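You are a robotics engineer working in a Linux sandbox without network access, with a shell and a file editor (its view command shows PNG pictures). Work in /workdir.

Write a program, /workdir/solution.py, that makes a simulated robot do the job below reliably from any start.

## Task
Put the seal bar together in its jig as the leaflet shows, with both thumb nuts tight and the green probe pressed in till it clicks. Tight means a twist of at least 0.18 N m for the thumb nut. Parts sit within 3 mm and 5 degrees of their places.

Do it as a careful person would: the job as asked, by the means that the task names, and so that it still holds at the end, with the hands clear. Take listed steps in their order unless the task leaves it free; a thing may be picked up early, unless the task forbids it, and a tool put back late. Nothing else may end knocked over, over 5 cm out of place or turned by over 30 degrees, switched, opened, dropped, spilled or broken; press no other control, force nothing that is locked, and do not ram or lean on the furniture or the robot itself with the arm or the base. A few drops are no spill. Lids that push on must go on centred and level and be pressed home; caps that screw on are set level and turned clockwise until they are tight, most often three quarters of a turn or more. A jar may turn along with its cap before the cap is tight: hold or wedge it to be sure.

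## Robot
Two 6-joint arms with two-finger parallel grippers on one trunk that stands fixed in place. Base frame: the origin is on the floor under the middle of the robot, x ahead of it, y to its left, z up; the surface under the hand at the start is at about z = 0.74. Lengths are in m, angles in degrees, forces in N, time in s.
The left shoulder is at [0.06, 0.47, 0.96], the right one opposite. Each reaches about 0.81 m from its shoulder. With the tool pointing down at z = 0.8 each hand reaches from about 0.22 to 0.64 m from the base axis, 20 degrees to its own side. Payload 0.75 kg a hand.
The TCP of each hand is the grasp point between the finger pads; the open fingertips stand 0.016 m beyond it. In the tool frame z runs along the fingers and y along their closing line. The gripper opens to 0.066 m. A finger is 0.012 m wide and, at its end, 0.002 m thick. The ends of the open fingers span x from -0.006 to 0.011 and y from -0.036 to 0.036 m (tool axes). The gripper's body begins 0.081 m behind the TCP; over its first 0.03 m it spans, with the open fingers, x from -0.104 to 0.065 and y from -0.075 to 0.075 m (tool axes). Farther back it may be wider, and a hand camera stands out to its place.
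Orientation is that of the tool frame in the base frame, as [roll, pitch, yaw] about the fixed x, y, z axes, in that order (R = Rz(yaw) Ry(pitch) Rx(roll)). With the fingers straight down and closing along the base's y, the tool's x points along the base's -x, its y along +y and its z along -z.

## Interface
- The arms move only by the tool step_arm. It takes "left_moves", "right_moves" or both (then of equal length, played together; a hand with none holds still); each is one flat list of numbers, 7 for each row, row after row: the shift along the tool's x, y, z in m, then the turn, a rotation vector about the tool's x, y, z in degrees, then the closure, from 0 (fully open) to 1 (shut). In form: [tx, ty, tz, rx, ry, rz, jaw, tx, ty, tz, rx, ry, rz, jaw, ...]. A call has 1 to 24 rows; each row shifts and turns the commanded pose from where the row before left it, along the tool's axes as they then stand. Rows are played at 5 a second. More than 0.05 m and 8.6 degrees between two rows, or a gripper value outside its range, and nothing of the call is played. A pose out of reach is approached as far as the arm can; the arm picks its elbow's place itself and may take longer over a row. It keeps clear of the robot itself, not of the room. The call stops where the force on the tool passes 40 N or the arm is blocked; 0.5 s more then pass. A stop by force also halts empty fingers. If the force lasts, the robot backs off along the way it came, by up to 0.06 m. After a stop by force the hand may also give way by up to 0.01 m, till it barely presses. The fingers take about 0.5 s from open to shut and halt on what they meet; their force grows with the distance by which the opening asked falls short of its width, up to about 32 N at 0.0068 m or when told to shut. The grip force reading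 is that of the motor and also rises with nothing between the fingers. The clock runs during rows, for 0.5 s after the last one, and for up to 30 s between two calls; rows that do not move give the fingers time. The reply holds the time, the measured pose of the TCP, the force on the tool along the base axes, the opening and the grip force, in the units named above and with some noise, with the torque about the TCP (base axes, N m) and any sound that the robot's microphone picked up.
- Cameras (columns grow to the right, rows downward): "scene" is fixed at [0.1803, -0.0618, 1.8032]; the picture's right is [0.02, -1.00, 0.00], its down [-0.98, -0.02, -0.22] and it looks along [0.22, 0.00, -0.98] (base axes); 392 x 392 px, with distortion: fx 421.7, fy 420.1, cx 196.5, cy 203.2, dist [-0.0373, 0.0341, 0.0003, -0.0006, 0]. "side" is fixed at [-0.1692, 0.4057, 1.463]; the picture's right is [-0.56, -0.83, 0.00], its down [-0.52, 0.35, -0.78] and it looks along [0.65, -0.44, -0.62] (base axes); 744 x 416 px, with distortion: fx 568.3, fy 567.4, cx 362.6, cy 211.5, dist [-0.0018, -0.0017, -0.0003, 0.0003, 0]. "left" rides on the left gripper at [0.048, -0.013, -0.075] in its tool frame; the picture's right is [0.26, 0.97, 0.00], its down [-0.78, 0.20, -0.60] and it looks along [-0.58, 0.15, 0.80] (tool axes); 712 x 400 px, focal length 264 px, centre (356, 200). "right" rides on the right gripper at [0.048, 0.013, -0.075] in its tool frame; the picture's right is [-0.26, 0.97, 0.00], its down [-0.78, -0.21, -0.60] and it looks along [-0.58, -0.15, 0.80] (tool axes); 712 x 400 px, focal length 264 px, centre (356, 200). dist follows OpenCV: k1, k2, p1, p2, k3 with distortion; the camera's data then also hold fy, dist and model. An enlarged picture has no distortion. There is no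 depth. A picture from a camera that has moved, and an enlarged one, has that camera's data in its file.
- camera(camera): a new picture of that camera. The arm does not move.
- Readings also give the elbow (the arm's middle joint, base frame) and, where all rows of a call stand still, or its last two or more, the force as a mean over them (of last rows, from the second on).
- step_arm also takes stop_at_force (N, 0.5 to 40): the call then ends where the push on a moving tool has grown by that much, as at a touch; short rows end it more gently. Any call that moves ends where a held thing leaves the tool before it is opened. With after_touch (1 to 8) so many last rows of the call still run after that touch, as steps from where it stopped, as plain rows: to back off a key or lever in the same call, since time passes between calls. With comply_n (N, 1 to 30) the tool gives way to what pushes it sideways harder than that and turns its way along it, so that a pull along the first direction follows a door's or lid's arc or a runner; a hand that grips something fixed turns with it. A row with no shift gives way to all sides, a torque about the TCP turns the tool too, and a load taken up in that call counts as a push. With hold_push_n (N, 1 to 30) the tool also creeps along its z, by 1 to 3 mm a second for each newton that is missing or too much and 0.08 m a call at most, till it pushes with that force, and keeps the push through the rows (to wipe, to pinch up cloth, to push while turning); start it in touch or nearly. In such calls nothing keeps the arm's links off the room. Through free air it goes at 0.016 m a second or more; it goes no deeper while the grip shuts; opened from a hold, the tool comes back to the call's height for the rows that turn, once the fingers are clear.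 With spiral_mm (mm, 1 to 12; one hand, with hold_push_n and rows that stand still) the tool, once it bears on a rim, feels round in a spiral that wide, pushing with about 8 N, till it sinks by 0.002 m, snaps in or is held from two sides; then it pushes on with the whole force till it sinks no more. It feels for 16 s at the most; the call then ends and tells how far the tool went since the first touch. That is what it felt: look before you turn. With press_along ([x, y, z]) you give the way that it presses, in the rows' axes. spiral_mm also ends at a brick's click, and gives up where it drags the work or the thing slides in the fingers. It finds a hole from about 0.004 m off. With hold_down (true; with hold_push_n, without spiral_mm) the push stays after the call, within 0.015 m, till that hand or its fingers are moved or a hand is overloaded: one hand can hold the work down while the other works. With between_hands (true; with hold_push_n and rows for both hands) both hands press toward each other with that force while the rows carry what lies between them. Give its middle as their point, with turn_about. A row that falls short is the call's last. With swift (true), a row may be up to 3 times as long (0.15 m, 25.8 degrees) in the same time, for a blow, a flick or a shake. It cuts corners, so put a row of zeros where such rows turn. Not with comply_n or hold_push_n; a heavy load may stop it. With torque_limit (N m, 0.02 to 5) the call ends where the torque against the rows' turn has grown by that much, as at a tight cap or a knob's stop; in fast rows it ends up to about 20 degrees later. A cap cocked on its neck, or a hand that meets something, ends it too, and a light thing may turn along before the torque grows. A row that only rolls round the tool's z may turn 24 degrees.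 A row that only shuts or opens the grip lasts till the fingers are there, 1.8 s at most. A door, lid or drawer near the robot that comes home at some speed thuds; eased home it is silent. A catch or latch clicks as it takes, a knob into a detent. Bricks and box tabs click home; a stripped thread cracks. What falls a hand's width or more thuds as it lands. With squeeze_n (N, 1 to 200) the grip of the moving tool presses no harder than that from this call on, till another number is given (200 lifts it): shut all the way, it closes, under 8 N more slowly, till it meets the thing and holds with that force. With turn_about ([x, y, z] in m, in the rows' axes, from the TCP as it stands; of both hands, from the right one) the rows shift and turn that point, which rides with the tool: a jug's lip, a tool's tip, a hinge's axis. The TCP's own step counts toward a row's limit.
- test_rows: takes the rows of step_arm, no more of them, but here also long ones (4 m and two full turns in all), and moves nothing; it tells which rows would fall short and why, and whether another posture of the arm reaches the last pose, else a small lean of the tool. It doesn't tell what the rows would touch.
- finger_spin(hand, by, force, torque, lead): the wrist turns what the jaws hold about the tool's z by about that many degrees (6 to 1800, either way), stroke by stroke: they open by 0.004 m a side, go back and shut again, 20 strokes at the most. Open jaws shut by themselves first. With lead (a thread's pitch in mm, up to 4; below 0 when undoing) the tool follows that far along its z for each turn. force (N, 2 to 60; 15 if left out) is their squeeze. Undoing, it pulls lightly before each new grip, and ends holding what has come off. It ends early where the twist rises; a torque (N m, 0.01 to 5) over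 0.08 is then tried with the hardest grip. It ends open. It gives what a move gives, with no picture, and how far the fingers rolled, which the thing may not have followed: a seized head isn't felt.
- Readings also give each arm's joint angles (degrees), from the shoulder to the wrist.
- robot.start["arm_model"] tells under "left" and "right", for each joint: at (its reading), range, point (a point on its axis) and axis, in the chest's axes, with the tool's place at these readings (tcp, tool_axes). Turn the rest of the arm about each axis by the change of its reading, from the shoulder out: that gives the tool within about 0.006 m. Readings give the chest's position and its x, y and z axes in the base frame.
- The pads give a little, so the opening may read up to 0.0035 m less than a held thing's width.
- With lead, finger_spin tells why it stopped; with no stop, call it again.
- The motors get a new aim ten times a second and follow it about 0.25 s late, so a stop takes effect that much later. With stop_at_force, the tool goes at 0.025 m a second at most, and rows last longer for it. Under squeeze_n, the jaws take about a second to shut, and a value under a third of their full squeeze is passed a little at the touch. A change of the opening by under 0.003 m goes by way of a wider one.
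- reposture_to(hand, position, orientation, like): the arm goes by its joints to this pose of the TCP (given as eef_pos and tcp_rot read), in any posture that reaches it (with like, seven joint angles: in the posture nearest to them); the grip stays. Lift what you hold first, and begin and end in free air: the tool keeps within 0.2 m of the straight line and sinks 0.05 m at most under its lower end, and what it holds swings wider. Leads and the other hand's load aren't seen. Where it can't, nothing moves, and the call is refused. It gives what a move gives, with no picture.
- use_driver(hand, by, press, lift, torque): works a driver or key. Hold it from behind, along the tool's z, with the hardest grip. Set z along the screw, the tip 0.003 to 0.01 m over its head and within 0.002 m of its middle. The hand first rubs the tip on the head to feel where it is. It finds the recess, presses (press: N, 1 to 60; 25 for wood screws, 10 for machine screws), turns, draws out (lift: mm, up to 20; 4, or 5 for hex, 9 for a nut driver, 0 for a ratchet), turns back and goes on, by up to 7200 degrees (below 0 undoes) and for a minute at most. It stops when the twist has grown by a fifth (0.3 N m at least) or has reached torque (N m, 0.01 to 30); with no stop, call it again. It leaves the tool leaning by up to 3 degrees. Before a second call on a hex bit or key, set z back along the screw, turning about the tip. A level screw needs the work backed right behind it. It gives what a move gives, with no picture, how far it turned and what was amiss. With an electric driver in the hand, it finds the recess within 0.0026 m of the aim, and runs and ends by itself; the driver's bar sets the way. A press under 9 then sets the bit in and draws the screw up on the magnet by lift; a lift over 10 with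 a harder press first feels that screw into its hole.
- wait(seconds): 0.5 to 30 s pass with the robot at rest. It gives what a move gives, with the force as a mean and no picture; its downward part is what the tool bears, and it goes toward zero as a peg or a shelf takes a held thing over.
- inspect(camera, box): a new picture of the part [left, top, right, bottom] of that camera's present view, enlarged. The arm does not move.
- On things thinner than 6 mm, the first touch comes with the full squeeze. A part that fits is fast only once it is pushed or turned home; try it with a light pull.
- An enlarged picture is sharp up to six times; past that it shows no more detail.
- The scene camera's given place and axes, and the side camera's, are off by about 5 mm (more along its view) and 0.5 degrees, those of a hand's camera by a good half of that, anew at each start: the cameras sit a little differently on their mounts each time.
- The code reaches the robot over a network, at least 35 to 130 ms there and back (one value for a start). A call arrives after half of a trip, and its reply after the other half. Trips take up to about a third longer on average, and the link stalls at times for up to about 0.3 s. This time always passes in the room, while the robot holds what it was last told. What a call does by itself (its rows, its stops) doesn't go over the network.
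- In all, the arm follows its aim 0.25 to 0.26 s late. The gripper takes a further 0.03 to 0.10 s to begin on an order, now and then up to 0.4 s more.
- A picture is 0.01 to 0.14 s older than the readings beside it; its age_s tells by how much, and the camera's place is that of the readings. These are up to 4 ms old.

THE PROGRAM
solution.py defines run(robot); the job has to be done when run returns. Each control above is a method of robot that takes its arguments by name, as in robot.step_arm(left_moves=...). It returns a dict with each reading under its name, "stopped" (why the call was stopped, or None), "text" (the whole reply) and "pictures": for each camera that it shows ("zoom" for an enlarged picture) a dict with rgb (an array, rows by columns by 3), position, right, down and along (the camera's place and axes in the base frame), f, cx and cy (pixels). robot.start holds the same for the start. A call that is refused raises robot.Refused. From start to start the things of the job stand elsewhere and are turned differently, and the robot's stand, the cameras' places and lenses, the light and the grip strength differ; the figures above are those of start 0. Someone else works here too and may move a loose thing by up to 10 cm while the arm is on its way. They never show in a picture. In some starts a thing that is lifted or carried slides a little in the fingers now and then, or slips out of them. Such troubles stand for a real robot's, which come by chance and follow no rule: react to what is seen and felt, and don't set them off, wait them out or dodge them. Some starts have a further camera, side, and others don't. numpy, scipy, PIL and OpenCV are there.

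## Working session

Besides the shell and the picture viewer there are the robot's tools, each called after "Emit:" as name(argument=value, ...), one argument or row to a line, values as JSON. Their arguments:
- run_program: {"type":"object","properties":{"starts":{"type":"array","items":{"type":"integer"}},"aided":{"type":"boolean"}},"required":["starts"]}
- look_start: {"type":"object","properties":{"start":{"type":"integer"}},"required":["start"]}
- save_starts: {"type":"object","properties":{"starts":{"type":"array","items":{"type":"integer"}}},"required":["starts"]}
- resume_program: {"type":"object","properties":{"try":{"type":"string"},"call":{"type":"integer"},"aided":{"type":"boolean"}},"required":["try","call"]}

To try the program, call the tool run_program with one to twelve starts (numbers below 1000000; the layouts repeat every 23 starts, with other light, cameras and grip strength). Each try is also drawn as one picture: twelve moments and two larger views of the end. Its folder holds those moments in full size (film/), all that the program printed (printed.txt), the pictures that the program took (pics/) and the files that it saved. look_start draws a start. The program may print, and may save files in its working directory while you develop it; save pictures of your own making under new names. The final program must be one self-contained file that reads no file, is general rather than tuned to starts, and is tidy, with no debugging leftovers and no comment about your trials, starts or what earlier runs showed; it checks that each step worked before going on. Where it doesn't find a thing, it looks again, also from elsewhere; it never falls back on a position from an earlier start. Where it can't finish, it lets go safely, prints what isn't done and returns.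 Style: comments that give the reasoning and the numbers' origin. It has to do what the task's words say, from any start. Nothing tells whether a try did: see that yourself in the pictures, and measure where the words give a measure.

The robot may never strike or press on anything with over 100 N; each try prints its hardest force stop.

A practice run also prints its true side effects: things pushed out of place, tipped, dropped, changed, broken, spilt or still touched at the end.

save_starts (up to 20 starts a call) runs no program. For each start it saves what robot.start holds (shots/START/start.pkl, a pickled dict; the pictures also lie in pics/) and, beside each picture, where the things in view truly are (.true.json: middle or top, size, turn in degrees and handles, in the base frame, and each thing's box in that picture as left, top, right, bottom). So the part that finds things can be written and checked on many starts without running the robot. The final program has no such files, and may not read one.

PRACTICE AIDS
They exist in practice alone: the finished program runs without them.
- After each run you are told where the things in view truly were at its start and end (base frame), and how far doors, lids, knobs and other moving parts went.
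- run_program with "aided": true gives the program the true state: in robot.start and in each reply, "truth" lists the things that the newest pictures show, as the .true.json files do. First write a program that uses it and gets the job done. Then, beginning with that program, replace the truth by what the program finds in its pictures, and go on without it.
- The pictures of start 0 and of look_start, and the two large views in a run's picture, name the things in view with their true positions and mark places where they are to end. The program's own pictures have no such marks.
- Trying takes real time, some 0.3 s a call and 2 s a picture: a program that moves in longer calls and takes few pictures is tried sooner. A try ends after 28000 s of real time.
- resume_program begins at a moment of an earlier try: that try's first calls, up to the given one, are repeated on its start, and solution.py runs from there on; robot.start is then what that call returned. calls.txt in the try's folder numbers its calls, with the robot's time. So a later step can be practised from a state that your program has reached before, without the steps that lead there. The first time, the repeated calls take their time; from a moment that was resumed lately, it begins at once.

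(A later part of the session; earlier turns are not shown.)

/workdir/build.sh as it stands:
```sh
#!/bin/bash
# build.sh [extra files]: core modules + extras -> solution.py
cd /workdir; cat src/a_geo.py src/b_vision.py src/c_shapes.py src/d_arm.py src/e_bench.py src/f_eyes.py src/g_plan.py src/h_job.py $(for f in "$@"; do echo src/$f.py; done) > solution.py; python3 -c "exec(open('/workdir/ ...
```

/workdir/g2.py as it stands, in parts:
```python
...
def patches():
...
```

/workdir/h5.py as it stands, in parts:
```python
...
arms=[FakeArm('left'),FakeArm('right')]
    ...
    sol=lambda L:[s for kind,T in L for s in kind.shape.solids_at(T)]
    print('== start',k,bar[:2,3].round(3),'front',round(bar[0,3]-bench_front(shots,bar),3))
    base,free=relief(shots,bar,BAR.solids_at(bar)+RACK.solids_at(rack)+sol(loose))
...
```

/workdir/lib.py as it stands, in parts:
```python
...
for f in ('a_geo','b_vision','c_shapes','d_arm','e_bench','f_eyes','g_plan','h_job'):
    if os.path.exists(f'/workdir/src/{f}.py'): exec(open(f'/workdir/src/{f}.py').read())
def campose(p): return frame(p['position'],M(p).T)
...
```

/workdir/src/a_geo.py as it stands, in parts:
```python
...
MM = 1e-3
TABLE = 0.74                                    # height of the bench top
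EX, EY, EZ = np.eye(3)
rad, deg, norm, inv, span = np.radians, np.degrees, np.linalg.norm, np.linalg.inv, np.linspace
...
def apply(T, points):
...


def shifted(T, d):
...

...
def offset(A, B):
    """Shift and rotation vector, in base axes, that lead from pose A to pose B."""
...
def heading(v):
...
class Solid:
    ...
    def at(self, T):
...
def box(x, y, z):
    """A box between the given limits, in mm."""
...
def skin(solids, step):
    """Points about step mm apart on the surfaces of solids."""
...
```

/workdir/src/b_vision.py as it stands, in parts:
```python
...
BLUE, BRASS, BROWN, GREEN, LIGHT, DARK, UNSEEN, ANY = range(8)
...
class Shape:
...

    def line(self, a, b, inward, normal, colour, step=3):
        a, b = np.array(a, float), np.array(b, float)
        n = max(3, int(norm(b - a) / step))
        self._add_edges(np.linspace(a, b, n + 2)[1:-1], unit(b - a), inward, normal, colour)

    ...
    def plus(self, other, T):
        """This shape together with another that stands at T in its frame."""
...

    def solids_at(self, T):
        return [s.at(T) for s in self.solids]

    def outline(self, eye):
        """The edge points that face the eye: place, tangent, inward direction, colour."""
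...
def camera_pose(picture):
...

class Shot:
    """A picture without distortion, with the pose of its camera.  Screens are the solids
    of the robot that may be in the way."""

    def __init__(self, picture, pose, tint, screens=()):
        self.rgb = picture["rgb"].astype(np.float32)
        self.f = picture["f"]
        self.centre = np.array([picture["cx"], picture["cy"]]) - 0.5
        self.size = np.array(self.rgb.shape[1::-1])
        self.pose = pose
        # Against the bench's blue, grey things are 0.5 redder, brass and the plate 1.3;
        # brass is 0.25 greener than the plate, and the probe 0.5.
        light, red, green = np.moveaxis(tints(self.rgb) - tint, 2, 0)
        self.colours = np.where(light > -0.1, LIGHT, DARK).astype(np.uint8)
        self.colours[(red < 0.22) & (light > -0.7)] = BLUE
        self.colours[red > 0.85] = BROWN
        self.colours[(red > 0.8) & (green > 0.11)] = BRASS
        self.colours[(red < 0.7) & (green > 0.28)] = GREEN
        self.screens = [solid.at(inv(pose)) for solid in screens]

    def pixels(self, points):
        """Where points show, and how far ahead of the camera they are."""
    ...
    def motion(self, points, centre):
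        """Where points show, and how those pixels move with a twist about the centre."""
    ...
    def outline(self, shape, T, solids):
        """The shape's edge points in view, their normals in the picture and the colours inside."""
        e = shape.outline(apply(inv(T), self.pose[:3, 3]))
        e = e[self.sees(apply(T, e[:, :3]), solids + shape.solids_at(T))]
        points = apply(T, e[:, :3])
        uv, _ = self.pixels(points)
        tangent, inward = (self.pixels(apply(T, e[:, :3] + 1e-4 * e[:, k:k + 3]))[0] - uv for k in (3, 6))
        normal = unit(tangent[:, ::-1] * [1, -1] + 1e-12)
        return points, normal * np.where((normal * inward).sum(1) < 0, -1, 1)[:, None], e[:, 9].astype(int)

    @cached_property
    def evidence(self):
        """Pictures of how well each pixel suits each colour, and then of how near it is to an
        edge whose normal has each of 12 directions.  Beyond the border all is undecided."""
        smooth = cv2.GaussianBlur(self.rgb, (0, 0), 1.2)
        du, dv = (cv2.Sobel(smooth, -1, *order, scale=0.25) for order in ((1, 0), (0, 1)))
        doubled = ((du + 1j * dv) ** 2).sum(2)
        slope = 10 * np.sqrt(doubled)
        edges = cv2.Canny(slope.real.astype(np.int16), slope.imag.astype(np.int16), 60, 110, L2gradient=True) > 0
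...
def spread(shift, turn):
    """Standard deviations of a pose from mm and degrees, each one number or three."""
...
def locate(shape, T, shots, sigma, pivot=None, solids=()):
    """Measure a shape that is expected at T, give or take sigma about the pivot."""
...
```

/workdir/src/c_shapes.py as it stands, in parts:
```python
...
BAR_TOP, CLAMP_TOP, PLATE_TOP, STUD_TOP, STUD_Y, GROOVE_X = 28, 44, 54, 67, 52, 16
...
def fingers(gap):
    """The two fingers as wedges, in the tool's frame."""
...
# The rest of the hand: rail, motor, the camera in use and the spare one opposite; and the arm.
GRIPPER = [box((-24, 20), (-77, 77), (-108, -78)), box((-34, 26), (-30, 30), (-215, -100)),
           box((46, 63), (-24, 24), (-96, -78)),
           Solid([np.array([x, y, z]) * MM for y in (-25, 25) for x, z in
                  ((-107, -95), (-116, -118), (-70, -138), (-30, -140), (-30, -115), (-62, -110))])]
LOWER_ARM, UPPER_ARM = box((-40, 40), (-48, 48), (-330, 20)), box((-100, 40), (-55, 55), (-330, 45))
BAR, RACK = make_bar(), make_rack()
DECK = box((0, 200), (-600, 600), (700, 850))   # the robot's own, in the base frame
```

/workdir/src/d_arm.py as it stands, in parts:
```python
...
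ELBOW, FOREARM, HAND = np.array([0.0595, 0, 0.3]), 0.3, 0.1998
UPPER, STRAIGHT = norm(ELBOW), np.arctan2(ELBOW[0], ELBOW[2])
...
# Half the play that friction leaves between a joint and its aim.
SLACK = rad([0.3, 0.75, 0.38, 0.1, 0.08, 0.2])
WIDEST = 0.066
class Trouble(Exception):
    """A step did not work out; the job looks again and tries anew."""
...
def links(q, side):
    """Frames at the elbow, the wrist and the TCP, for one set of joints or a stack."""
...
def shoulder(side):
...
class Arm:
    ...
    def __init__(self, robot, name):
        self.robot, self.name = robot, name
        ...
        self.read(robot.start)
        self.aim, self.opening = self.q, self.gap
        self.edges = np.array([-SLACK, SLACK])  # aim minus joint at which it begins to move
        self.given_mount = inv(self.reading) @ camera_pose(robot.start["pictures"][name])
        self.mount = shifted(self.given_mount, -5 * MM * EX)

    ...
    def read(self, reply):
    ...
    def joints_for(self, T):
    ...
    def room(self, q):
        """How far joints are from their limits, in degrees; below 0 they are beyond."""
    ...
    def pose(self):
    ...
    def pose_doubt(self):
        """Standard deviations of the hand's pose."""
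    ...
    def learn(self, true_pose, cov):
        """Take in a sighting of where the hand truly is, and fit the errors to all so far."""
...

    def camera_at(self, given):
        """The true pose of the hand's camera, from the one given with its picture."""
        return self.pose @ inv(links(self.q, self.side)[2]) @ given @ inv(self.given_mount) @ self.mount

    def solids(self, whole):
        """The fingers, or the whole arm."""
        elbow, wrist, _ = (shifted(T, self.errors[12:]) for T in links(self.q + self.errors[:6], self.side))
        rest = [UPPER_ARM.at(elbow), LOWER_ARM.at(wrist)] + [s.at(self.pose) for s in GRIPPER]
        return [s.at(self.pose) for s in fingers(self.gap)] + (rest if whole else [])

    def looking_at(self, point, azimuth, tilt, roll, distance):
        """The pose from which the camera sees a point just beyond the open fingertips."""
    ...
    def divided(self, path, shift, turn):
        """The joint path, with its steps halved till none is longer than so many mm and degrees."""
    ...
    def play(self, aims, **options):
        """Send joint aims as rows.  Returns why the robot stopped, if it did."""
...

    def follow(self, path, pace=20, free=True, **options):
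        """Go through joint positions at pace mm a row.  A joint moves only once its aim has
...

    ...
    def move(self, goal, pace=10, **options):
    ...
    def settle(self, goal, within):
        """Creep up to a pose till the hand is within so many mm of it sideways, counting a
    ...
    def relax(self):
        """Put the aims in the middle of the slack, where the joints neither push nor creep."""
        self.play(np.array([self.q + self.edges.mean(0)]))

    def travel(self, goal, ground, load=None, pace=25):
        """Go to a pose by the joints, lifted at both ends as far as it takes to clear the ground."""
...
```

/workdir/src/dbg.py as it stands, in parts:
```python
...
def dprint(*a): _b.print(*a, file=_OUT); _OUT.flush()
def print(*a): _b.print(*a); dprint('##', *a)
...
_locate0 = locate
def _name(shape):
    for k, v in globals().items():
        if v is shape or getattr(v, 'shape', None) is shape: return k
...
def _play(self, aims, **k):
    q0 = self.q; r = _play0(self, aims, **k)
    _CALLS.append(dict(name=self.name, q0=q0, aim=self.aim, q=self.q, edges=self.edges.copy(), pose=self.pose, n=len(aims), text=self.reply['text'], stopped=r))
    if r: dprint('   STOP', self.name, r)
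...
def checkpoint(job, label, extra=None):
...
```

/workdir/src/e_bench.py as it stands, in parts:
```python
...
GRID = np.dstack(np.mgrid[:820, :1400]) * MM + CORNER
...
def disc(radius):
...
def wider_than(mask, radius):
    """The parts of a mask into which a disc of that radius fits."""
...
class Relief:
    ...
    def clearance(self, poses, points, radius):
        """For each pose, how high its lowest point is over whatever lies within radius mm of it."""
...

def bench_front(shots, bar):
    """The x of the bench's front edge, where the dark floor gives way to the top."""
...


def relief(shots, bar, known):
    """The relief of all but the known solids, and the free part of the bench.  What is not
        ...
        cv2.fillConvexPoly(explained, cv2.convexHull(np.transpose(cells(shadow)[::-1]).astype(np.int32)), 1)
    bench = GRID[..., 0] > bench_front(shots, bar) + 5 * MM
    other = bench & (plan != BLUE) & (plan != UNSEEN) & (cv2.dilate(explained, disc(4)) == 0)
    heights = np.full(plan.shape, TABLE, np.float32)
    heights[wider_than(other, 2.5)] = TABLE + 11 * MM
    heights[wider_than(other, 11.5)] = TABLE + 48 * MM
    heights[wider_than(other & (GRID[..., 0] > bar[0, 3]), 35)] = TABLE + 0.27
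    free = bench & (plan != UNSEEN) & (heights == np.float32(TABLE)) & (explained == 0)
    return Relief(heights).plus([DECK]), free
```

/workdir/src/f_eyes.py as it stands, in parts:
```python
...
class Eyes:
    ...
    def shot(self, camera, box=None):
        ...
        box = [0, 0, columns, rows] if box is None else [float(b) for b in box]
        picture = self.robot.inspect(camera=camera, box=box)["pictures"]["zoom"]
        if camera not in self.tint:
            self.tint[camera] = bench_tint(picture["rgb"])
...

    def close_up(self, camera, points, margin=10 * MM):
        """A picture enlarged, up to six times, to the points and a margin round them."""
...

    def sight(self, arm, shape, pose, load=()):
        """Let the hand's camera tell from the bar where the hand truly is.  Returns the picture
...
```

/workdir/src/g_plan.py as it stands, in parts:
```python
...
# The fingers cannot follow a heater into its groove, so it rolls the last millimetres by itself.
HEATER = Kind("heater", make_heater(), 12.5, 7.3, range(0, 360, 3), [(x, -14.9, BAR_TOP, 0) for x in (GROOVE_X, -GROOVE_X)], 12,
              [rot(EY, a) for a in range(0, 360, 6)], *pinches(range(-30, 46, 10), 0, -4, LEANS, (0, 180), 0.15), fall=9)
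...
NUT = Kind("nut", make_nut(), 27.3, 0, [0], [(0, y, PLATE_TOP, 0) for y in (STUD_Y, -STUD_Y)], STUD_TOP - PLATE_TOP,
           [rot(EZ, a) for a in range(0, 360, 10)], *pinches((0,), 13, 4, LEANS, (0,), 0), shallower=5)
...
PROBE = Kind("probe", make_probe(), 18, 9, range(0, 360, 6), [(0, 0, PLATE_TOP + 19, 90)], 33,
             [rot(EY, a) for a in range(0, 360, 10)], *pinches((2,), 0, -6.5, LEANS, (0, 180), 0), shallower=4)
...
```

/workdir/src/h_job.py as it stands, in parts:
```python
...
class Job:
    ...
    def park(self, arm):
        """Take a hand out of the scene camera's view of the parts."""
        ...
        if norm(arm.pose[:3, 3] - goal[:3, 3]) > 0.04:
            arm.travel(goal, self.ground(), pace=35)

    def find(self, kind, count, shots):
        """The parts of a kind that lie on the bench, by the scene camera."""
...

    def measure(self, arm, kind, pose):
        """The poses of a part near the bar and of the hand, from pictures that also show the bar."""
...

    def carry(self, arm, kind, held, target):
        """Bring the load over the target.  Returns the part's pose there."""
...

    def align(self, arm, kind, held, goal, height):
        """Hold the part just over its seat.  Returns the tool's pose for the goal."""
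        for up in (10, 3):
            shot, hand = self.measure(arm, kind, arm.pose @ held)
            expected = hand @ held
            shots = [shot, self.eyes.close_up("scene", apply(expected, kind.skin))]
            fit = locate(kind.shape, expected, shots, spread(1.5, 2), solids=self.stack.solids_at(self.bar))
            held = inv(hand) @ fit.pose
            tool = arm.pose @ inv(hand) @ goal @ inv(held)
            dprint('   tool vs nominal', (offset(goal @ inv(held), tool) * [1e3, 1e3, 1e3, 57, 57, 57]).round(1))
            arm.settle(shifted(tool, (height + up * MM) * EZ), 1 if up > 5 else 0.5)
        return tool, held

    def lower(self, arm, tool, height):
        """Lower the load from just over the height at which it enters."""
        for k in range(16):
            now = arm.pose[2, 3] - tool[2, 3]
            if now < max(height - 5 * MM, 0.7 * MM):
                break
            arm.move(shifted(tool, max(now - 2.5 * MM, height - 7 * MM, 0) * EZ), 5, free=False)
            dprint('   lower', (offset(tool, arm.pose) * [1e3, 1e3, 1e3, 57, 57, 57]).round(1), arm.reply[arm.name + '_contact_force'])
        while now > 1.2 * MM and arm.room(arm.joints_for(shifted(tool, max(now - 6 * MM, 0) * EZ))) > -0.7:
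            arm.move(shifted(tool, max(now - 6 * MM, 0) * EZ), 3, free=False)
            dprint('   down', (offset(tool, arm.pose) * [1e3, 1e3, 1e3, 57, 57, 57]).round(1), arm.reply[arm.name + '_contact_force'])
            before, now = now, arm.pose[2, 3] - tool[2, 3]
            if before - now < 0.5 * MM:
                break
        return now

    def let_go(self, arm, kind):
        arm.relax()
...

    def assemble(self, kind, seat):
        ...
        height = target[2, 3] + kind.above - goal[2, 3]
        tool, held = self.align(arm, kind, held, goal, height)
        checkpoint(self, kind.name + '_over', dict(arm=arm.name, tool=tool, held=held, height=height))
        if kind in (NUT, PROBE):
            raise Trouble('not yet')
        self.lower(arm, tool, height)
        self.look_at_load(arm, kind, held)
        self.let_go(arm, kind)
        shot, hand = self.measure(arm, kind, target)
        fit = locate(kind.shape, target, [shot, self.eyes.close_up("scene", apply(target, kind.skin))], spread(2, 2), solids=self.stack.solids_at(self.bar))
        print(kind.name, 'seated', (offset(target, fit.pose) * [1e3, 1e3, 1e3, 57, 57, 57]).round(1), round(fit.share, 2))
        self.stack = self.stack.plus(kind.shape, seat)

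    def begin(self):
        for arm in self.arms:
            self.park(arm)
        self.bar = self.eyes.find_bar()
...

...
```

```bash
cd /workdir && cat > ed.py <<'EOF'
def sub(fn,a,b,cnt=1):
    fn='/workdir/src/'+fn+'.py'; s=open(fn).read(); assert a in s,(fn,a); open(fn,'w').write(s.replace(a,b,cnt))
def cut(fn,a,b,new):
    fn='/workdir/src/'+fn+'.py'; s=open(fn).read(); i=s.index(a); j=s.index(b,i+1) if b else len(s); open(fn,'w').write(s[:i]+new+s[j:])
EOF
python3 - <<'EOF'
from ed import *
sub('c_shapes','DECK = box((0, 200), (-600, 600), (700, 850))','DECK = box((0, 182), (-600, 600), (700, 834))')
sub('c_shapes','box((-24, 20), (-77, 77), (-108, -78))','box((-24, 20), (-76, 76), (-108, -80))')
cut('e_bench','def bench_front','def relief','')
sub('e_bench','''    bench = GRID[..., 0] > bench_front(shots, bar) + 5 * MM
    other = bench & (plan != BLUE) & (plan != UNSEEN) & (cv2.dilate(explained, disc(4)) == 0)''','''    other = np.isin(plan, (BRASS, BROWN, GREEN, LIGHT)) & (GRID[..., 0] > 0.21) & (cv2.dilate(explained, disc(4)) == 0)''')
sub('e_bench','wider_than(other, 2.5)','wider_than(other, 3.2)')
sub('e_bench','''    free = bench & (plan != UNSEEN) & (heights == np.float32(TABLE)) & (explained == 0)''','''    # The floor is blue too, so only what lies near the bar counts as free bench.
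    near = (abs(GRID - bar[:2, 3]) < (0.21, 0.42)).all(-1)
    free = near & ~wider_than(plan != BLUE, 3.2) & (explained == 0)''')
# view / shot
s=open('src/b_vision.py').read()
def meth(name):
    i=s.index('    def '+name+'(',s.index('class Shot')); j=min(x for x in (s.find('\n    def ',i+1),s.find('\n    @',i+1)) if x>0); return s[i:j+1]
pix,cov,plan,col,pt,sees,mot,outl=map(meth,'pixels covers plan colour_at point_at sees motion outline'.split())
i=s.index('class Shot'); j=s.index('    @cached_property')
a=s.index('        # Against the bench'); b=s.index('        self.screens = [solid.at')
s=s[:i]+'''class View:
    """The geometry of a picture without distortion.  Screens are the solids of the robot
    that may be in the way."""

    def __init__(self, picture, pose, screens):
        self.f = picture["f"]
        self.centre = np.array([picture["cx"], picture["cy"]]) - 0.5
        self.size = np.array(picture["rgb"].shape[1::-1])
        self.pose = pose
        self.screens = [solid.at(inv(pose)) for solid in screens]

'''+pix+cov+sees+mot+outl+'''    def information(self, shape, T, solids):
        """What the visible edges would tell of a shape's pose if each were measured to 1 mm."""
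        points, normal, _ = self.outline(shape, T, solids)
        J = (normal[..., None] * self.motion(points, T[:3, 3])[1]).sum(1) * self.pixels(points)[1][:, None] / self.f
        return J.T @ J / MM ** 2


class Shot(View):
    """A view with its picture."""

    def __init__(self, picture, pose, tint, screens=()):
        super().__init__(picture, pose, screens)
        self.rgb = picture["rgb"].astype(np.float32)
'''+s[a:b]+'\n'+plan+col+s[j:]
open('src/b_vision.py','w').write(s)
# servo
sub('d_arm','SLACK = rad([0.3, 0.75, 0.38, 0.1, 0.08, 0.2])','SLACK = rad([0.27, 0.58, 0.33, 0.13, 0.15, 0.15])')
sub('d_arm','        self.edges = np.array([-SLACK, SLACK])  # aim minus joint at which it begins to move\n','        self.sag, self.slack = np.zeros(6), SLACK\n')
cut('d_arm','    def follow','    def line','''    def lead(self, q, way):
        """Aim minus joint at which each joint begins to move the given way (1 or -1; 0 gives the
        middle of its slack).  The shoulder sags and rubs more the farther the wrist is out."""
        out = UPPER * np.sin(q[..., 1] + STRAIGHT) + FOREARM * np.sin(q[..., 1] + q[..., 2]) - 0.42
        lead = self.sag + way * self.slack
        lead[..., 1] += rad(1.9 * way[..., 1] - 3.8) * out
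        return lead

    def follow(self, path, pace=20, free=True, **options):
        """Go through joint positions at pace mm a row.  What a free move falls short by corrects
        the leads; but joints also stick and slip by chance, so only a part of it is believed."""
        qs = self.divided([self.q, *path], pace, min(7.5, 0.4 * pace + 2))
        way = np.diff(qs, axis=0)
        way = np.sign(way) * (abs(way) > rad(0.03))
        aims = qs[1:] + self.lead(qs[1:], way)
        stopped = self.play(np.vstack([aims, aims[-1]]), **options)
        if free and not stopped:
            short, way = qs[-1] - self.q, way[-1]
            stuck = (self.q - qs[0]) * way < rad(0.05) * abs(way)
            far = abs(qs[-1] - qs[0]).max() > rad(5)
            this_way, other_way = (0.8, 0.8) if far else (np.where(stuck, 1, 0.55), np.where(stuck, 0.2, 0.25))
            slack = np.clip(self.slack + way * (this_way - other_way) * short / 2, 0.5 * SLACK, 2 * SLACK)
            self.sag, self.slack = self.sag + this_way * short - way * (slack - self.slack), slack
        return stopped

''')
sub('d_arm','self.q + self.edges.mean(0)','self.q + self.lead(self.q, np.zeros(6))')
sub('dbg','edges=self.edges.copy()','edges=np.array([self.lead(self.q,-np.ones(6)),self.lead(self.q,np.ones(6))])')
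cut('d_arm','    def camera_at','    def solids','')
sub('d_arm','''        self.given_mount = inv(self.reading) @ camera_pose(robot.start["pictures"][name])
        self.mount = shifted(self.given_mount, -5 * MM * EX)''','''        self.given_mount = inv(self.reading) @ camera_pose(robot.start["pictures"][name])
        self.mount = shifted(self.given_mount, -5 * MM * EX)''')
sub('d_arm','''    def solids(self, whole):
        """The fingers, or the whole arm."""
        elbow, wrist, _ = (shifted(T, self.errors[12:]) for T in links(self.q + self.errors[:6], self.side))
        rest = [UPPER_ARM.at(elbow), LOWER_ARM.at(wrist)] + [s.at(self.pose) for s in GRIPPER]
        return [s.at(self.pose) for s in fingers(self.gap)] + (rest if whole else [])''','''    def camera_at(self, given):
        """The true pose of the hand's camera, from the one given with its picture."""
        return self.pose @ inv(self.reading) @ given @ inv(self.given_mount) @ self.mount

    def solids(self, whole=True):
        """The whole arm, or just the fingers."""
        elbow, wrist, _ = (shifted(T, self.errors[12:]) for T in links(self.q + self.errors[:6], self.side))
        rest = [UPPER_ARM.at(elbow), LOWER_ARM.at(wrist)] + [s.at(self.pose) for s in GRIPPER]
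        return [s.at(self.pose) for s in fingers(self.gap)] + (rest if whole else [])''')
sub('f_eyes','''        picture = self.robot.inspect(camera=camera, box=box)["pictures"]["zoom"]
''','''        reply = self.robot.inspect(camera=camera, box=box)
        picture = reply["pictures"]["zoom"]
        for arm in self.arms.values():
            arm.read(reply)
''')
cut('f_eyes','    def sight',None,'''    def sight(self, arm, stack, bar, load=(), detail=None):
        """Let the hand's camera tell from the bar where the hand truly is.  Returns its pictures,
        tied to the bar: one of the whole and one of the detail; none if it can't make the bar out."""
        shots = [self.close_up(arm.name, apply(bar, BAR.patches[:, :3]), 4 * arm.pose_doubt()[:3].max() + 5 * MM)]
        shots += [] if detail is None else [self.close_up(arm.name, detail, 20 * MM)]
        hand = arm.pose
        fit = locate(stack, bar, shots, 1.3 * arm.pose_doubt(), hand[:3, 3], load)
        if fit.share < 0.55 or fit.found < 80:
            return []
        for shot in shots:
            shot.pose = bar @ inv(fit.pose) @ shot.pose
        arm.learn(bar @ inv(fit.pose) @ hand, fit.cov)
        return shots

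    def lookout(self, arm, shape, pose, solids, ground):
        """The pose from which a hand's camera adds most to what the scene camera sees of a part,
        keeping well clear of the other arm."""
        other = [s for a in self.arms.values() if a is not arm for s in a.solids()]
        known = View(self.start["scene"], self.scene_pose, other).information(shape, pose, solids)
        known = 0.3 * known + np.diag(spread(1.5, 1.5) ** -2)
        azimuth = heading(pose[:3, 3] - shoulder(arm.side))
        poses = np.array([arm.looking_at(pose[:3, 3], azimuth + aside, tilt, roll, distance) for aside, tilt, roll, distance
                          in product(range(-75, 76, 15), (15, 30, 45), (-40, 0, 40), (0.23, 0.28, 0.33))])
        poses = poses[arm.room(arm.joints_for(poses)) > 5]
        poses = poses[ground.clearance(poses, skin(fingers(WIDEST) + GRIPPER, 15), 25) > 30 * MM]
        if len(poses) == 0:
            raise Trouble("there is no room to look from")

        def doubt(T):
            view = View(self.start[arm.name], T @ arm.mount, other + [s.at(T) for s in fingers(WIDEST)])
            variances = np.diag(inv(known + view.information(shape, pose, solids)))
            reach = np.ptp(shape.edges[:, :3], axis=0).max() / 2
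            return (variances[:3].sum() + reach ** 2 * variances[3:].sum() / 3) * (0.2 + norm((view.pose - pose)[:3, 3]))
        return min(np.random.default_rng(0).permutation(poses)[:50], key=doubt)
''')
cut('h_job','    def measure','    def carry','''    def other(self, arm):
        return self.arms[arm is self.arms[0]]

    def watch(self, watcher, kind, pose):
        """Bring the free hand to where it sees a part at the bar."""
        ground = self.ground().plus(self.other(watcher).solids() + kind.shape.solids_at(pose))
        watcher.opening = WIDEST
        watcher.travel(self.eyes.lookout(watcher, kind.shape, pose, self.stack.solids_at(self.bar), ground), ground)
        watcher.relax()

    def measure(self, arm, kind, pose, sigma):
        """Measure a part at the bar with the scene camera and both hands' cameras."""
        points, load = apply(pose, kind.skin), kind.shape.solids_at(pose)
        small = np.ptp(kind.skin, axis=0).max() < 0.1
        shots = self.eyes.sight(self.other(arm), self.stack, self.bar, load, points if small else None)[-1:]
        if not shots:
            raise Trouble("the watching hand does not make out the bar")
        shots += [self.eyes.close_up("scene", points)] + self.eyes.sight(arm, self.stack, self.bar, load)
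        return locate(kind.shape, pose, shots, sigma, solids=self.stack.solids_at(self.bar))

''')
cut('h_job','    def align','    def let_go','''    def align(self, arm, kind, held, goal, height):
        """Hold the part just over its seat.  Returns its pose in the hand."""
        self.watch(self.other(arm), kind, arm.pose @ held)
        for up in (8, 3):
            arm.settle(shifted(goal, (height + up * MM) * EZ) @ inv(held), 1)
            arm.relax()
            fit = self.measure(arm, kind, arm.pose @ held, spread(1.5, 1.5))
            held = inv(arm.pose) @ fit.pose
            dprint('   part vs goal', (offset(goal, fit.pose) * [1e3, 1e3, 1e3, 57, 57, 57]).round(1))
        arm.settle(shifted(goal, (height + 2.5 * MM) * EZ) @ inv(held), 0.5)
        return held

    def lower(self, arm, tool, height):
        """Lower the load from just over the height at which it enters."""
        stalls, now = 0, arm.pose[2, 3] - tool[2, 3]
        leads = arm.sag, arm.slack
        while stalls < 3 and now > 0.7 * MM:
            goal = shifted(tool, max(now - (2 if now > height - 4 * MM else 5) * MM, 0) * EZ)
            if arm.room(arm.joints_for(goal)) < -0.7:
                break
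            arm.move(goal, 3)
            before, now = now, arm.pose[2, 3] - tool[2, 3]
            stalls = stalls + 1 if before - now < 0.6 * MM else 0
            leads = leads if stalls else (arm.sag, arm.slack)
            dprint('   lower', (offset(tool, arm.pose) * [1e3, 1e3, 1e3, 57, 57, 57]).round(1), arm.reply[arm.name + '_contact_force'])
        arm.sag, arm.slack = leads
        return now

''')
cut('h_job','        tool, held = self.align','    def begin','''        held = self.align(arm, kind, held, goal, height)
        tool = goal @ inv(held)
        checkpoint(self, kind.name + '_over', dict(arm=arm.name, tool=tool, held=held, height=height))
        if kind in (NUT, PROBE):
            raise Trouble('not yet')
        self.lower(arm, tool, height)
        fit = self.measure(arm, kind, arm.pose @ held, spread(1.5, 1.5))
        dprint('   before release', (offset(target, fit.pose) * [1e3, 1e3, 1e3, 57, 57, 57]).round(1))
        self.let_go(arm, kind)
        fit = self.measure(arm, kind, target, spread(2, 2))
        print(kind.name, 'seated', (offset(target, fit.pose) * [1e3, 1e3, 1e3, 57, 57, 57]).round(1), round(fit.share, 2))
        self.stack = self.stack.plus(kind.shape, seat)
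        self.park(self.other(arm))

''')
sub('h_job','''            arm.travel(goal, self.ground(), pace=35)''','''            arm.travel(goal, self.ground().plus(self.other(arm).solids() * (self.bar is not None)), pace=35)''')
sub('g_plan','(x, -14.9, BAR_TOP, 0)','(x, -14.4, BAR_TOP, 0)')
sub('dbg',"def _name(shape):","def _name(shape):\n    if len(shape.edges) > len(BAR.edges): return 'BAR'")
EOF
sed -i "s/,'front',round(bar\[0,3\]-bench_front(shots,bar),3)//" h5.py; ./build.sh dbg && (timeout 1500 python3 h5.py 0 2 3 4 6 7 8 9 10 11 12 13 14 15 16 17 18 19 > v/plan.txt 2>&1 &)
```

```text
(no output)
```

Emit:
run_program(
  starts=[16,6,11],
)

```text
start 16: the program ran to its end; ended at 7 s after 3 calls; force stops 0; side effects: none; picture: runs/014_start16/film.png
truly, at the start (base frame, m): cartridge heater middle [0.469, 0.34, 0.76], turned -90.0 degrees; cartridge heater middle [0.523, 0.34, 0.76], turned -90.0 degrees; heater clamp middle [0.363, 0.286, 0.748], turned -100.0 degrees; insulating plate middle [0.594, -0.333, 0.745], turned -141.0 degrees; thumb nut middle [0.369, -0.054, 0.749], turned 130.0 degrees; thumb nut middle [0.552, -0.191, 0.749], turned -13.0 degrees; temperature probe middle [0.512, -0.133, 0.749], turned 73.0 degrees; seal bar middle [0.475, 0.05, 0.778], turned -90.0 degrees; leaflet middle [0.754, 0.082, 0.873], turned -101.0 degrees; parts bin middle [0.775, 0.51, 0.802], turned -87.0 degrees
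truly, at the end (base frame, m): cartridge heater middle [0.469, 0.34, 0.76], turned -90.0 degrees; cartridge heater middle [0.523, 0.34, 0.76], turned -90.0 degrees; heater clamp middle [0.363, 0.286, 0.748], turned -100.0 degrees; insulating plate middle [0.594, -0.333, 0.745], turned -141.0 degrees; thumb nut middle [0.369, -0.054, 0.749], turned 130.0 degrees; thumb nut middle [0.552, -0.191, 0.749], turned -13.0 degrees; temperature probe middle [0.512, -0.133, 0.749], turned 73.0 degrees
~~~~^^
  File "solution.py", line 1397, in begin
    self.bar = self.eyes.find_bar()
               ~~~~~~~~~~~~~~~~~~^^
  File "solution.py", line 969, in find_bar
    for guess in candidates(BAR, frame(), self.overview(), range(0, 360, 4), 2):
                                          ~~~~~~~~~~~~~^^
  File "solution.py", line 964, in overview
    return [self.shot("scene", np.r_[corner, corner + 0.52 * size])
            ~~~~~~~~~^^^^^^^^^^^^^^^^^^^^^^^^^^^^^^^^^^^^^^^^^^^^^^
  File "solution.py", line 1440, in _shot
    s = _shot0(self, camera, box); s.index = len(_LOG); s.camera = camera
  File "solution.py", line 937, in shot
    arm.read(reply)
    ~~~~~~~~^^^^^^^
  File "solution.py", line 649, in read
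    turned = Rotation.from_euler("xyz", reply[self.name + "_tcp_rot"], degrees=True)
                                        ~~~~~^^^^^^^^^^^^^^^^^^^^^^^^
KeyError: 'left_tcp_rot'

start 6: the program ran to its end; ended at 7 s after 3 calls; force stops 0; side effects: none; picture: runs/014_start6/film.png
truly, at the start (base frame, m): cartridge heater middle [0.419, 0.34, 0.76], turned -90.0 degrees; cartridge heater middle [0.473, 0.34, 0.76], turned -90.0 degrees; heater clamp middle [0.26, 0.112, 0.748], turned 94.0 degrees; insulating plate middle [0.315, -0.107, 0.751], turned 74.0 degrees; thumb nut middle [0.53, 0.119, 0.749], turned 64.0 degrees; thumb nut middle [0.443, -0.162, 0.749], turned -35.0 degrees; temperature probe middle [0.395, -0.261, 0.749], turned 117.0 degrees; seal bar middle [0.425, 0.05, 0.778], turned -90.0 degrees
truly, at the end (base frame, m): cartridge heater middle [0.419, 0.34, 0.76], turned -90.0 degrees; cartridge heater middle [0.473, 0.34, 0.76], turned -90.0 degrees; heater clamp middle [0.26, 0.112, 0.748], turned 94.0 degrees; insulating plate middle [0.315, -0.107, 0.751], turned 74.0 degrees; thumb nut middle [0.53, 0.119, 0.749], turned 64.0 degrees; thumb nut middle [0.443, -0.162, 0.749], turned -35.0 degrees; temperature probe middle [0.395, -0.261, 0.749], turned 117.0 degrees
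~~~~^^
  File "solution.py", line 1397, in begin
    self.bar = self.eyes.find_bar()
               ~~~~~~~~~~~~~~~~~~^^
  File "solution.py", line 969, in find_bar
    for guess in candidates(BAR, frame(), self.overview(), range(0, 360, 4), 2):
                                          ~~~~~~~~~~~~~^^
  File "solution.py", line 964, in overview
    return [self.shot("scene", np.r_[corner, corner + 0.52 * size])
            ~~~~~~~~~^^^^^^^^^^^^^^^^^^^^^^^^^^^^^^^^^^^^^^^^^^^^^^
  File "solution.py", line 1440, in _shot
    s = _shot0(self, camera, box); s.index = len(_LOG); s.camera = camera
  File "solution.py", line 937, in shot
    arm.read(reply)
    ~~~~~~~~^^^^^^^
  File "solution.py", line 649, in read
    turned = Rotation.from_euler("xyz", reply[self.name + "_tcp_rot"], degrees=True)
                                        ~~~~~^^^^^^^^^^^^^^^^^^^^^^^^
KeyError: 'left_tcp_rot'

start 11: the program ran to its end; ended at 7 s after 3 calls; force stops 0; side effects: none; picture: runs/014_start11/film.png
truly, at the start (base frame, m): cartridge heater middle [0.519, 0.29, 0.76], turned -90.0 degrees; cartridge heater middle [0.573, 0.29, 0.76], turned -90.0 degrees; heater clamp middle [0.385, 0.335, 0.748], turned -100.0 degrees; insulating plate middle [0.368, -0.104, 0.745], turned 88.0 degrees; thumb nut middle [0.59, 0.082, 0.749], turned 152.0 degrees; thumb nut middle [0.449, -0.104, 0.749], turned 125.0 degrees; temperature probe middle [0.58, -0.146, 0.749], turned -43.0 degrees; seal bar middle [0.525, 0.0, 0.778], turned -90.0 degrees
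truly, at the end (base frame, m): cartridge heater middle [0.519, 0.29, 0.76], turned -90.0 degrees; cartridge heater middle [0.573, 0.29, 0.76], turned -90.0 degrees; heater clamp middle [0.385, 0.335, 0.748], turned -100.0 degrees; insulating plate middle [0.368, -0.104, 0.745], turned 88.0 degrees; thumb nut middle [0.59, 0.082, 0.749], turned 152.0 degrees; thumb nut middle [0.449, -0.104, 0.749], turned 125.0 degrees; temperature probe middle [0.58, -0.146, 0.749], turned -43.0 degrees
~~~~^^
  File "solution.py", line 1397, in begin
    self.bar = self.eyes.find_bar()
               ~~~~~~~~~~~~~~~~~~^^
  File "solution.py", line 969, in find_bar
    for guess in candidates(BAR, frame(), self.overview(), range(0, 360, 4), 2):
                                          ~~~~~~~~~~~~~^^
  File "solution.py", line 964, in overview
    return [self.shot("scene", np.r_[corner, corner + 0.52 * size])
            ~~~~~~~~~^^^^^^^^^^^^^^^^^^^^^^^^^^^^^^^^^^^^^^^^^^^^^^
  File "solution.py", line 1440, in _shot
    s = _shot0(self, camera, box); s.index = len(_LOG); s.camera = camera
  File "solution.py", line 937, in shot
    arm.read(reply)
    ~~~~~~~~^^^^^^^
  File "solution.py", line 649, in read
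    turned = Rotation.from_euler("xyz", reply[self.name + "_tcp_rot"], degrees=True)
                                        ~~~~~^^^^^^^^^^^^^^^^^^^^^^^^
KeyError: 'left_tcp_rot'
```

```bash
cd /workdir && python3 - <<'EOF'
from ed import *
sub('f_eyes','''        reply = self.robot.inspect(camera=camera, box=box)
        picture = reply["pictures"]["zoom"]
        for arm in self.arms.values():
            arm.read(reply)
''','''        picture = self.robot.inspect(camera=camera, box=box)["pictures"]["zoom"]
''')
sub('dbg',"[-900:]","[-400:]")
EOF
./build.sh dbg
```

```text
(no output)
```

Emit:
run_program(
  starts=[16,6,11],
  aided=true,
)

```text
start 16: the program ran to its end; ended at 415 s after 282 calls; force stops 0; side effects: ws pad is still touched; picture: runs/015_start16/film.png
truly, at the start (base frame, m): cartridge heater middle [0.469, 0.34, 0.76], turned -90.0 degrees; cartridge heater middle [0.523, 0.34, 0.76], turned -90.0 degrees; heater clamp middle [0.363, 0.286, 0.748], turned -100.0 degrees; insulating plate middle [0.594, -0.333, 0.745], turned -141.0 degrees; thumb nut middle [0.369, -0.054, 0.749], turned 130.0 degrees; thumb nut middle [0.552, -0.191, 0.749], turned -13.0 degrees; temperature probe middle [0.512, -0.133, 0.749], turned 73.0 degrees; seal bar middle [0.475, 0.05, 0.778], turned -90.0 degrees; leaflet middle [0.754, 0.082, 0.873], turned -101.0 degrees; parts bin middle [0.775, 0.51, 0.802], turned -87.0 degrees
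truly, at the end (base frame, m): cartridge heater middle [0.491, 0.049, 0.768], turned -90.0 degrees; cartridge heater middle [0.459, 0.049, 0.768], turned -90.0 degrees; heater clamp middle [0.475, 0.064, 0.776], turned 90.0 degrees; insulating plate middle [0.475, 0.063, 0.819], turned -90.0 degrees; thumb nut middle [0.369, -0.054, 0.749], turned 130.0 degrees; thumb nut middle [0.552, -0.191, 0.749], turned -13.0 degrees; temperature probe middle [0.512, -0.133, 0.749], turned 73.0 degrees; seal bar middle [0.475, 0.05, 0.778], turned -90.0 degrees; leaflet middle [0.754, 0.082, 0.873], turned -101.0 degrees
heater seated [ 0.3 -0.8  0.5 -0.3  0.  -0.3] 0.66
heater seated [-0.1 -0.6 -0.3 -0.3  0.  -0.3] 0.67
clamp seated [-0.  -0.5  0.2  0.1 -0.2  0.2] 0.74
trouble the watching hand does not make out the bar

start 6: the program ran to its end; ended at 323 s after 219 calls; force stops 1, the hardest at 42 N; side effects: none; picture: runs/015_start6/film.png
truly, at the start (base frame, m): cartridge heater middle [0.419, 0.34, 0.76], turned -90.0 degrees; cartridge heater middle [0.473, 0.34, 0.76], turned -90.0 degrees; heater clamp middle [0.26, 0.112, 0.748], turned 94.0 degrees; insulating plate middle [0.315, -0.107, 0.751], turned 74.0 degrees; thumb nut middle [0.53, 0.119, 0.749], turned 64.0 degrees; thumb nut middle [0.443, -0.162, 0.749], turned -35.0 degrees; temperature probe middle [0.395, -0.261, 0.749], turned 117.0 degrees; seal bar middle [0.425, 0.05, 0.778], turned -90.0 degrees
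truly, at the end (base frame, m): cartridge heater middle [0.409, 0.048, 0.768], turned -90.0 degrees; cartridge heater middle [0.44, 0.049, 0.768], turned -90.0 degrees; heater clamp middle [0.26, 0.112, 0.748], turned 94.0 degrees; insulating plate middle [0.315, -0.107, 0.751], turned 74.0 degrees; thumb nut middle [0.53, 0.119, 0.749], turned 64.0 degrees; thumb nut middle [0.443, -0.162, 0.749], turned -35.0 degrees; temperature probe middle [0.395, -0.261, 0.749], turned 117.0 degrees; seal bar middle [0.425, 0.05, 0.778], turned -90.0 degrees; leaflet middle [0.706, 0.107, 0.873], turned -83.0 degrees
heater seated [-0.1 -0.6 -0.3  0.   0.  -0.1] 0.67
heater seated [-0.1  0.9 -0.7  0.1  0.  -0.1] 0.74
trouble stopped in row 2 (left hand): the force on the tool passed its limit at 42 N (the readings are from after the stop); the commanded pose is now the measured one

start 11: the program ran to its end; ended at 364 s after 247 calls; force stops 0; side effects: ws clamp is still touched; picture: runs/015_start11/film.png
truly, at the start (base frame, m): cartridge heater middle [0.519, 0.29, 0.76], turned -90.0 degrees; cartridge heater middle [0.573, 0.29, 0.76], turned -90.0 degrees; heater clamp middle [0.385, 0.335, 0.748], turned -100.0 degrees; insulating plate middle [0.368, -0.104, 0.745], turned 88.0 degrees; thumb nut middle [0.59, 0.082, 0.749], turned 152.0 degrees; thumb nut middle [0.449, -0.104, 0.749], turned 125.0 degrees; temperature probe middle [0.58, -0.146, 0.749], turned -43.0 degrees; seal bar middle [0.525, 0.0, 0.778], turned -90.0 degrees
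truly, at the end (base frame, m): cartridge heater middle [0.509, -0.002, 0.768], turned -90.0 degrees; cartridge heater middle [0.541, -0.001, 0.768], turned -90.0 degrees; heater clamp middle [0.525, 0.014, 0.823], turned 90.0 degrees; insulating plate middle [0.368, -0.104, 0.745], turned 88.0 degrees; thumb nut middle [0.59, 0.082, 0.749], turned 152.0 degrees; thumb nut middle [0.449, -0.104, 0.749], turned 125.0 degrees; temperature probe middle [0.58, -0.146, 0.749], turned -43.0 degrees; seal bar middle [0.525, 0.0, 0.778], turned -90.0 degrees; leaflet middle [0.741, 0.041, 0.873], turned -94.0 degrees
heater seated [-0.1  0.1 -0.3  0.1  0.  -0. ] 0.71
heater seated [ 0.1 -0.8  0.1  0.3  0.  -0.1] 0.51
trouble the watching hand does not make out the bar
```

```bash
cd /workdir; sed -n '/CHECKPOINT todo5/,$p' runs/015_start16/dbg.txt | grep -v "\[('scene', [0-9]*)\] " | cut -c1-190 | head -60; echo; tail -8 runs/015_start6/dbg.txt | cut -c1-250;  tail -4 runs/015_start11/dbg.txt | cut -c1-250; grep -E "before release|part vs" runs/015_start{6,11,16}/dbg.txt | cut -c14-; grep -E "NONE|DETOUR|==" v/plan.txt | cut -c1-150
```

```text
CHECKPOINT todo5 181 clock 273.4
   fit RACK [('scene', 81), ('scene', 82), ('scene', 83), ('scene', 84)] 127 0.78 moved [ 2.3 -2.5 -0. ] [-0.   0.  -0.1] sd [0.1 0.2 0.1 0.1 0.1 0.2]
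   fit CLAMP [('left', 90)] 137 1.0 moved [0.7 0.4 0.1] [0.2 0.  0. ] sd [0.1 0.1 0.2 0.2 0.4 0.1]
MOVE clamp left 37 direct [-38.  28. 116.  16.  40.  58.] [0.     0.0012 0.0185 1.    ]
   at pick [-0.3  1.2  0.9  0.1 -0.1  0.2]
   gap 0.0539 held [ 0.21   -1.8166 19.2874]
   fit CLAMP [('left', 91)] 114 0.93 moved [-0.4  0.7  0. ] [-0.4 -0.1 -0.2] sd [0.2 0.1 0.1 0.3 0.1 0.1]
   place mark [18.6445] raised 0.0
   fit BAR [('right', 92)] 307 0.62 moved [-0.1  0.2  0.3] [-0.  -0.2 -0. ] sd [0.3 0.3 0.3 0.1 0.1 0.1]
   fit BAR [('left', 94)] 33 1.0 moved [-0.1  0.1 -0. ] [ 0.1  0.  -0.4] sd [0.6 1.4 1.3 0.3 0.3 0.1]
   fit CLAMP [('right', 92), ('scene', 93)] 288 0.73 moved [ 0.1 -0.6  0.5] [-0.4 -0.1 -0.4] sd [0.1 0.1 0.1 0.1 0.1 0.1]
   part vs goal [-0.7 -0.6 45.8 -0.3 -0.6 -0.5]
   fit BAR [('right', 95)] 233 0.67 moved [0.  0.1 0.2] [ 0.  -0.2  0. ] sd [0.3 0.4 0.3 0.1 0.1 0.1]
   fit BAR [('left', 97)] 29 1.0 moved [-0.1  0.  -0. ] [ 0.   0.  -0.1] sd [0.5 1.4 1.3 0.3 0.3 0.1]
   fit CLAMP [('right', 95), ('scene', 96)] 312 0.79 moved [ 0.3 -0.3 -0.2] [ 0.1 -0.2  0.2] sd [0.1 0.  0.1 0.1 0.1 0.1]
   part vs goal [-0.   0.4 38.1  0.1 -0.2  0.6]
CHECKPOINT clamp_over 230 clock 338.3
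   lower [-0.4  0.9 37.  -0.  -0.1  0.2] [7.6, -6.8, -2.7]
   lower [-0.4  0.8 35.5  0.2  0.2  0. ] [-10.9, 9.4, -1.7]
   lower [-0.7  0.1 33.5  0.   0.3 -0.3] [-4.3, 4.2, -0.4]
   lower [ 0.6 -0.4 30.  -0.2 -0.1  0.1] [0.7, -1.3, 0.0]
   lower [ 0.8 -0.4 26.4 -0.1 -0.2 -0. ] [-0.3, 0.2, 1.4]
   lower [ 0.8 -0.4 26.2 -0.1 -0.2 -0. ] [-1.8, 2.9, 4.7]
   lower [ 0.9 -0.4 26.1 -0.4 -0.4 -0. ] [-3.3, 3.7, 11.1]
   lower [ 1.2 -0.5 26.1 -0.   0.2 -0.1] [-11.1, 11.0, 11.1]
   fit BAR [('right', 98)] 156 0.64 moved [ 0.1 -0.1 -0.1] [0.  0.  0.1] sd [0.5 0.5 0.4 0.1 0.2 0.1]
   fit BAR [('left', 100)] 30 1.0 moved [0.2 0.1 0.1] [ 0.  -0.  -0.1] sd [0.4 1.  1.1 0.3 0.3 0.1]
   fit CLAMP [('right', 98), ('scene', 99)] 321 0.8 moved [-0.5 -0.2  0. ] [-0.1 -0.1  0.1] sd [0.1 0.  0.1 0.1 0.1 0.1]
   before release [ 0.7 -0.7 26.1 -0.1  0.1  0.1]
   fit BAR [('right', 101)] 152 0.57 moved [-0.1  0.  -0.3] [-0.1  0.2  0. ] sd [0.4 0.4 0.6 0.2 0.2 0.1]
   fit BAR [('left', 103)] 161 0.82 moved [-0.1  0.7  0. ] [ 0.  -0.  -0.1] sd [0.1 0.3 0.2 0.1 0.1 0. ]
   fit CLAMP [('right', 101), ('scene', 102), ('left', 103)] 386 0.74 moved [-0.  -0.5  0.2] [ 0.1 -0.2  0.2] sd [0.  0.  0.  0.  0.1 0. ]
## clamp seated [-0.  -0.5  0.2  0.1 -0.2  0.2] 0.74
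CHECKPOINT todo4 250 clock 361.4
   fit RACK [('scene', 104), ('scene', 105), ('scene', 106), ('scene', 107)] 127 0.78 moved [ 2.3 -2.5 -0. ] [-0.   0.  -0.1] sd [0.1 0.2 0.1 0.1 0.1 0.2]
   fit PLATE [('right', 112)] 131 1.0 moved [-1.4 -0.2 -5.1] [-1.3  0.3 -0.1] sd [0.3 0.1 0.2 0.2 0.2 0.1]
   fit PLATE [('right', 113)] 136 1.0 moved [ 0.2  0.2 -0.1] [ 0. -0. -0.] sd [0.2 0.1 0.1 0.2 0.2 0.1]
MOVE plate right 27 direct [   6.   41.  102.   98.   21. -120.] [-0.      0.0092  0.0177  1.    ]
   at pick [ 0.5  0.4 -0.8  0.4 -0.  -0.3]
   gap 0.0537 held [ 6.0246  0.1277 18.0511]
   fit PLATE [('right', 114)] 149 0.99 moved [-0.1 -0.2 -0.7] [-0.  -0.   0.2] sd [0.1 0.1 0.1 0.1 0.  0.1]
   place mark [16.9362] raised 0.0
   fit BAR [('left', 115)] 141 0.43 moved [0.  0.3 1.2] [-0.1 -0.3 -0.1] sd [0.6 1.2 0.9 0.2 0.2 0.1]
## trouble the watching hand does not make out the bar

   fit NUT [('scene', 88)] 106 0.89 moved [-1.6  1.5 -0. ] [ 0. -0.  0.] sd [0.1 0.1 0.1 0.1 0.1 3. ]
   fit PROBE [('scene', 89)] 133 0.47 moved [-1.9 -1.  -0. ] [ 0.  -0.   2.9] sd [0.1 0.1 0.1 0.1 0.1 0.1]
   fit CLAMP [('left', 90)] 131 0.96 moved [-0.3  0.5 -0.9] [0.3 0.1 0. ] sd [0.1 0.1 0.2 0.1 0.4 0.1]
MOVE clamp left 33 direct [-62.  34. 105.   3.  41.  24.] [ 0.    -0.     0.018  1.   ]
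   at pick [-0.2  1.2  2.7  0.2  0.2  0.2]
   STOP left stopped in row 2 (left hand): the force on the tool passed its limit at 42 N (the readings are from after the stop); the commanded pose is now the measured one
   REPLY 323.2 ['stops so far: 1, the hardest at 42 N', 'stopped in row 2 (left hand): the force on the tool passed its limit at 42 N (the readings are from after the stop); the commanded pose is now the measured one']
## trouble stopped in row 2 (left hand): the force on the tool passed its limit at 42 N (the readings are from after the stop); the commanded pose is now the measured one
   fit CLAMP [('left', 91)] 107 0.89 moved [ 0.3 -0.5  0.4] [0.7 0.1 0.2] sd [0.1 0.1 0.1 0.3 0.1 0.2]
   place mark [15.4949] raised 0.0
   fit BAR [('right', 92)] 63 0.53 moved [-0.9  0.8  0.3] [ 0.1  0.1 -0.2] sd [0.6 1.2 0.8 0.2 0.2 0.1]
## trouble the watching hand does not make out the bar
t6/dbg.txt:   part vs goal [ 0.3  0.6 15.  -1.   0.1  0.5]
t6/dbg.txt:   part vs goal [-0.5  0.5 10.2  0.2  0.2 -0.3]
t6/dbg.txt:   before release [ 0.6 -0.5  8.8  0.  -0.2 -0.1]
t6/dbg.txt:   part vs goal [ 1.4  0.5 15.7 -2.2 -0.3  0.2]
t6/dbg.txt:   part vs goal [-1.5  1.   8.6  0.1  0.1  0.1]
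t6/dbg.txt:   before release [ 1.4 -1.   8.8 -0.2 -0.4  0. ]
t11/dbg.txt:   part vs goal [ 0.7  2.  14.2 -0.4 -0.2  0.2]
t11/dbg.txt:   part vs goal [ 0.9  1.1  9.3  0.  -0.3  0.2]
t11/dbg.txt:   before release [-2.5  0.2  7.1  0.2 -5.6  0.1]
t11/dbg.txt:   part vs goal [ 0.4  0.1 17.1 -0.7  0.1  0.3]
t11/dbg.txt:   part vs goal [ 0.8 -0.1 11.7  0.  -0.1 -0.2]
t11/dbg.txt:   before release [ 0.5 -0.1  5.4  0.2 -0.1  0.3]
t16/dbg.txt:   part vs goal [ 0.4 -1.  16.7 -0.7 -0.  -0. ]
t16/dbg.txt:   part vs goal [-0.4  0.1  9.6 -0.   0.5  0. ]
t16/dbg.txt:   before release [ 0.5 -1.   7.  -0.2  0.1  0.4]
t16/dbg.txt:   part vs goal [-0.7  0.2 14.6 -0.1  0.2 -0.2]
t16/dbg.txt:   part vs goal [-0.3  0.2  9.5  0.3  0.1  0. ]
t16/dbg.txt:   before release [ 0.3 -0.5  7.9 -0.1  0.  -0.3]
t16/dbg.txt:   part vs goal [-0.7 -0.6 45.8 -0.3 -0.6 -0.5]
t16/dbg.txt:   part vs goal [-0.   0.4 38.1  0.1 -0.2  0.6]
t16/dbg.txt:   before release [ 0.7 -0.7 26.1 -0.1  0.1  0.1]
== start 0 [ 0.526 -0.044]
  nut NONE 16s
== start 2 [0.478 0.119]
== start 3 [ 0.474 -0.054]
  probe NONE 18s
== start 4 [ 0.522 -0.044]
== start 6 [0.427 0.066]
== start 7 [ 0.509 -0.028]
== start 8 [0.572 0.019]
== start 9 [ 0.513 -0.034]
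== start 10 [0.533 0.073]
  probe NONE 11s
== start 11 [0.52  0.012]
  nut NONE 25s
== start 12 [0.54  0.069]
  plate DETOUR right 32 lean 35a roll -1 to [0.4  0.11] 0; left 36 open 66 lean 28a roll -0 y 0 -> lean 28a roll -0 room 12 up 0.0 4s
== start 13 [0.525 0.016]
== start 14 [0.516 0.01 ]
== start 15 [0.578 0.124]
  nut DETOUR right 14 lean 48u roll 0 to [ 0.4  -0.04] 0; left 36 open 39 lean 24u roll 0 y -1 -> lean 24u roll -0 room 13 up 0.0 4s
  probe DETOUR right 32 lean 8a roll -0 to [ 0.4  -0.04] 120; left 30 open 30 lean 22a roll 10 y 2 -> lean 70u roll -0 room 15 up 0.0 9s
== start 16 [0.481 0.071]
== start 17 [ 0.528 -0.034]
== start 18 [0.538 0.067]
== start 19 [0.582 0.06 ]
  clamp DETOUR left 37 lean 4u roll 0 to [0.49 0.2 ] 0; left 29 open 66 lean 44u roll 0 y -2 -> lean 44u roll 0 room 1 up 0.0 2s
  plate NONE 7s
```

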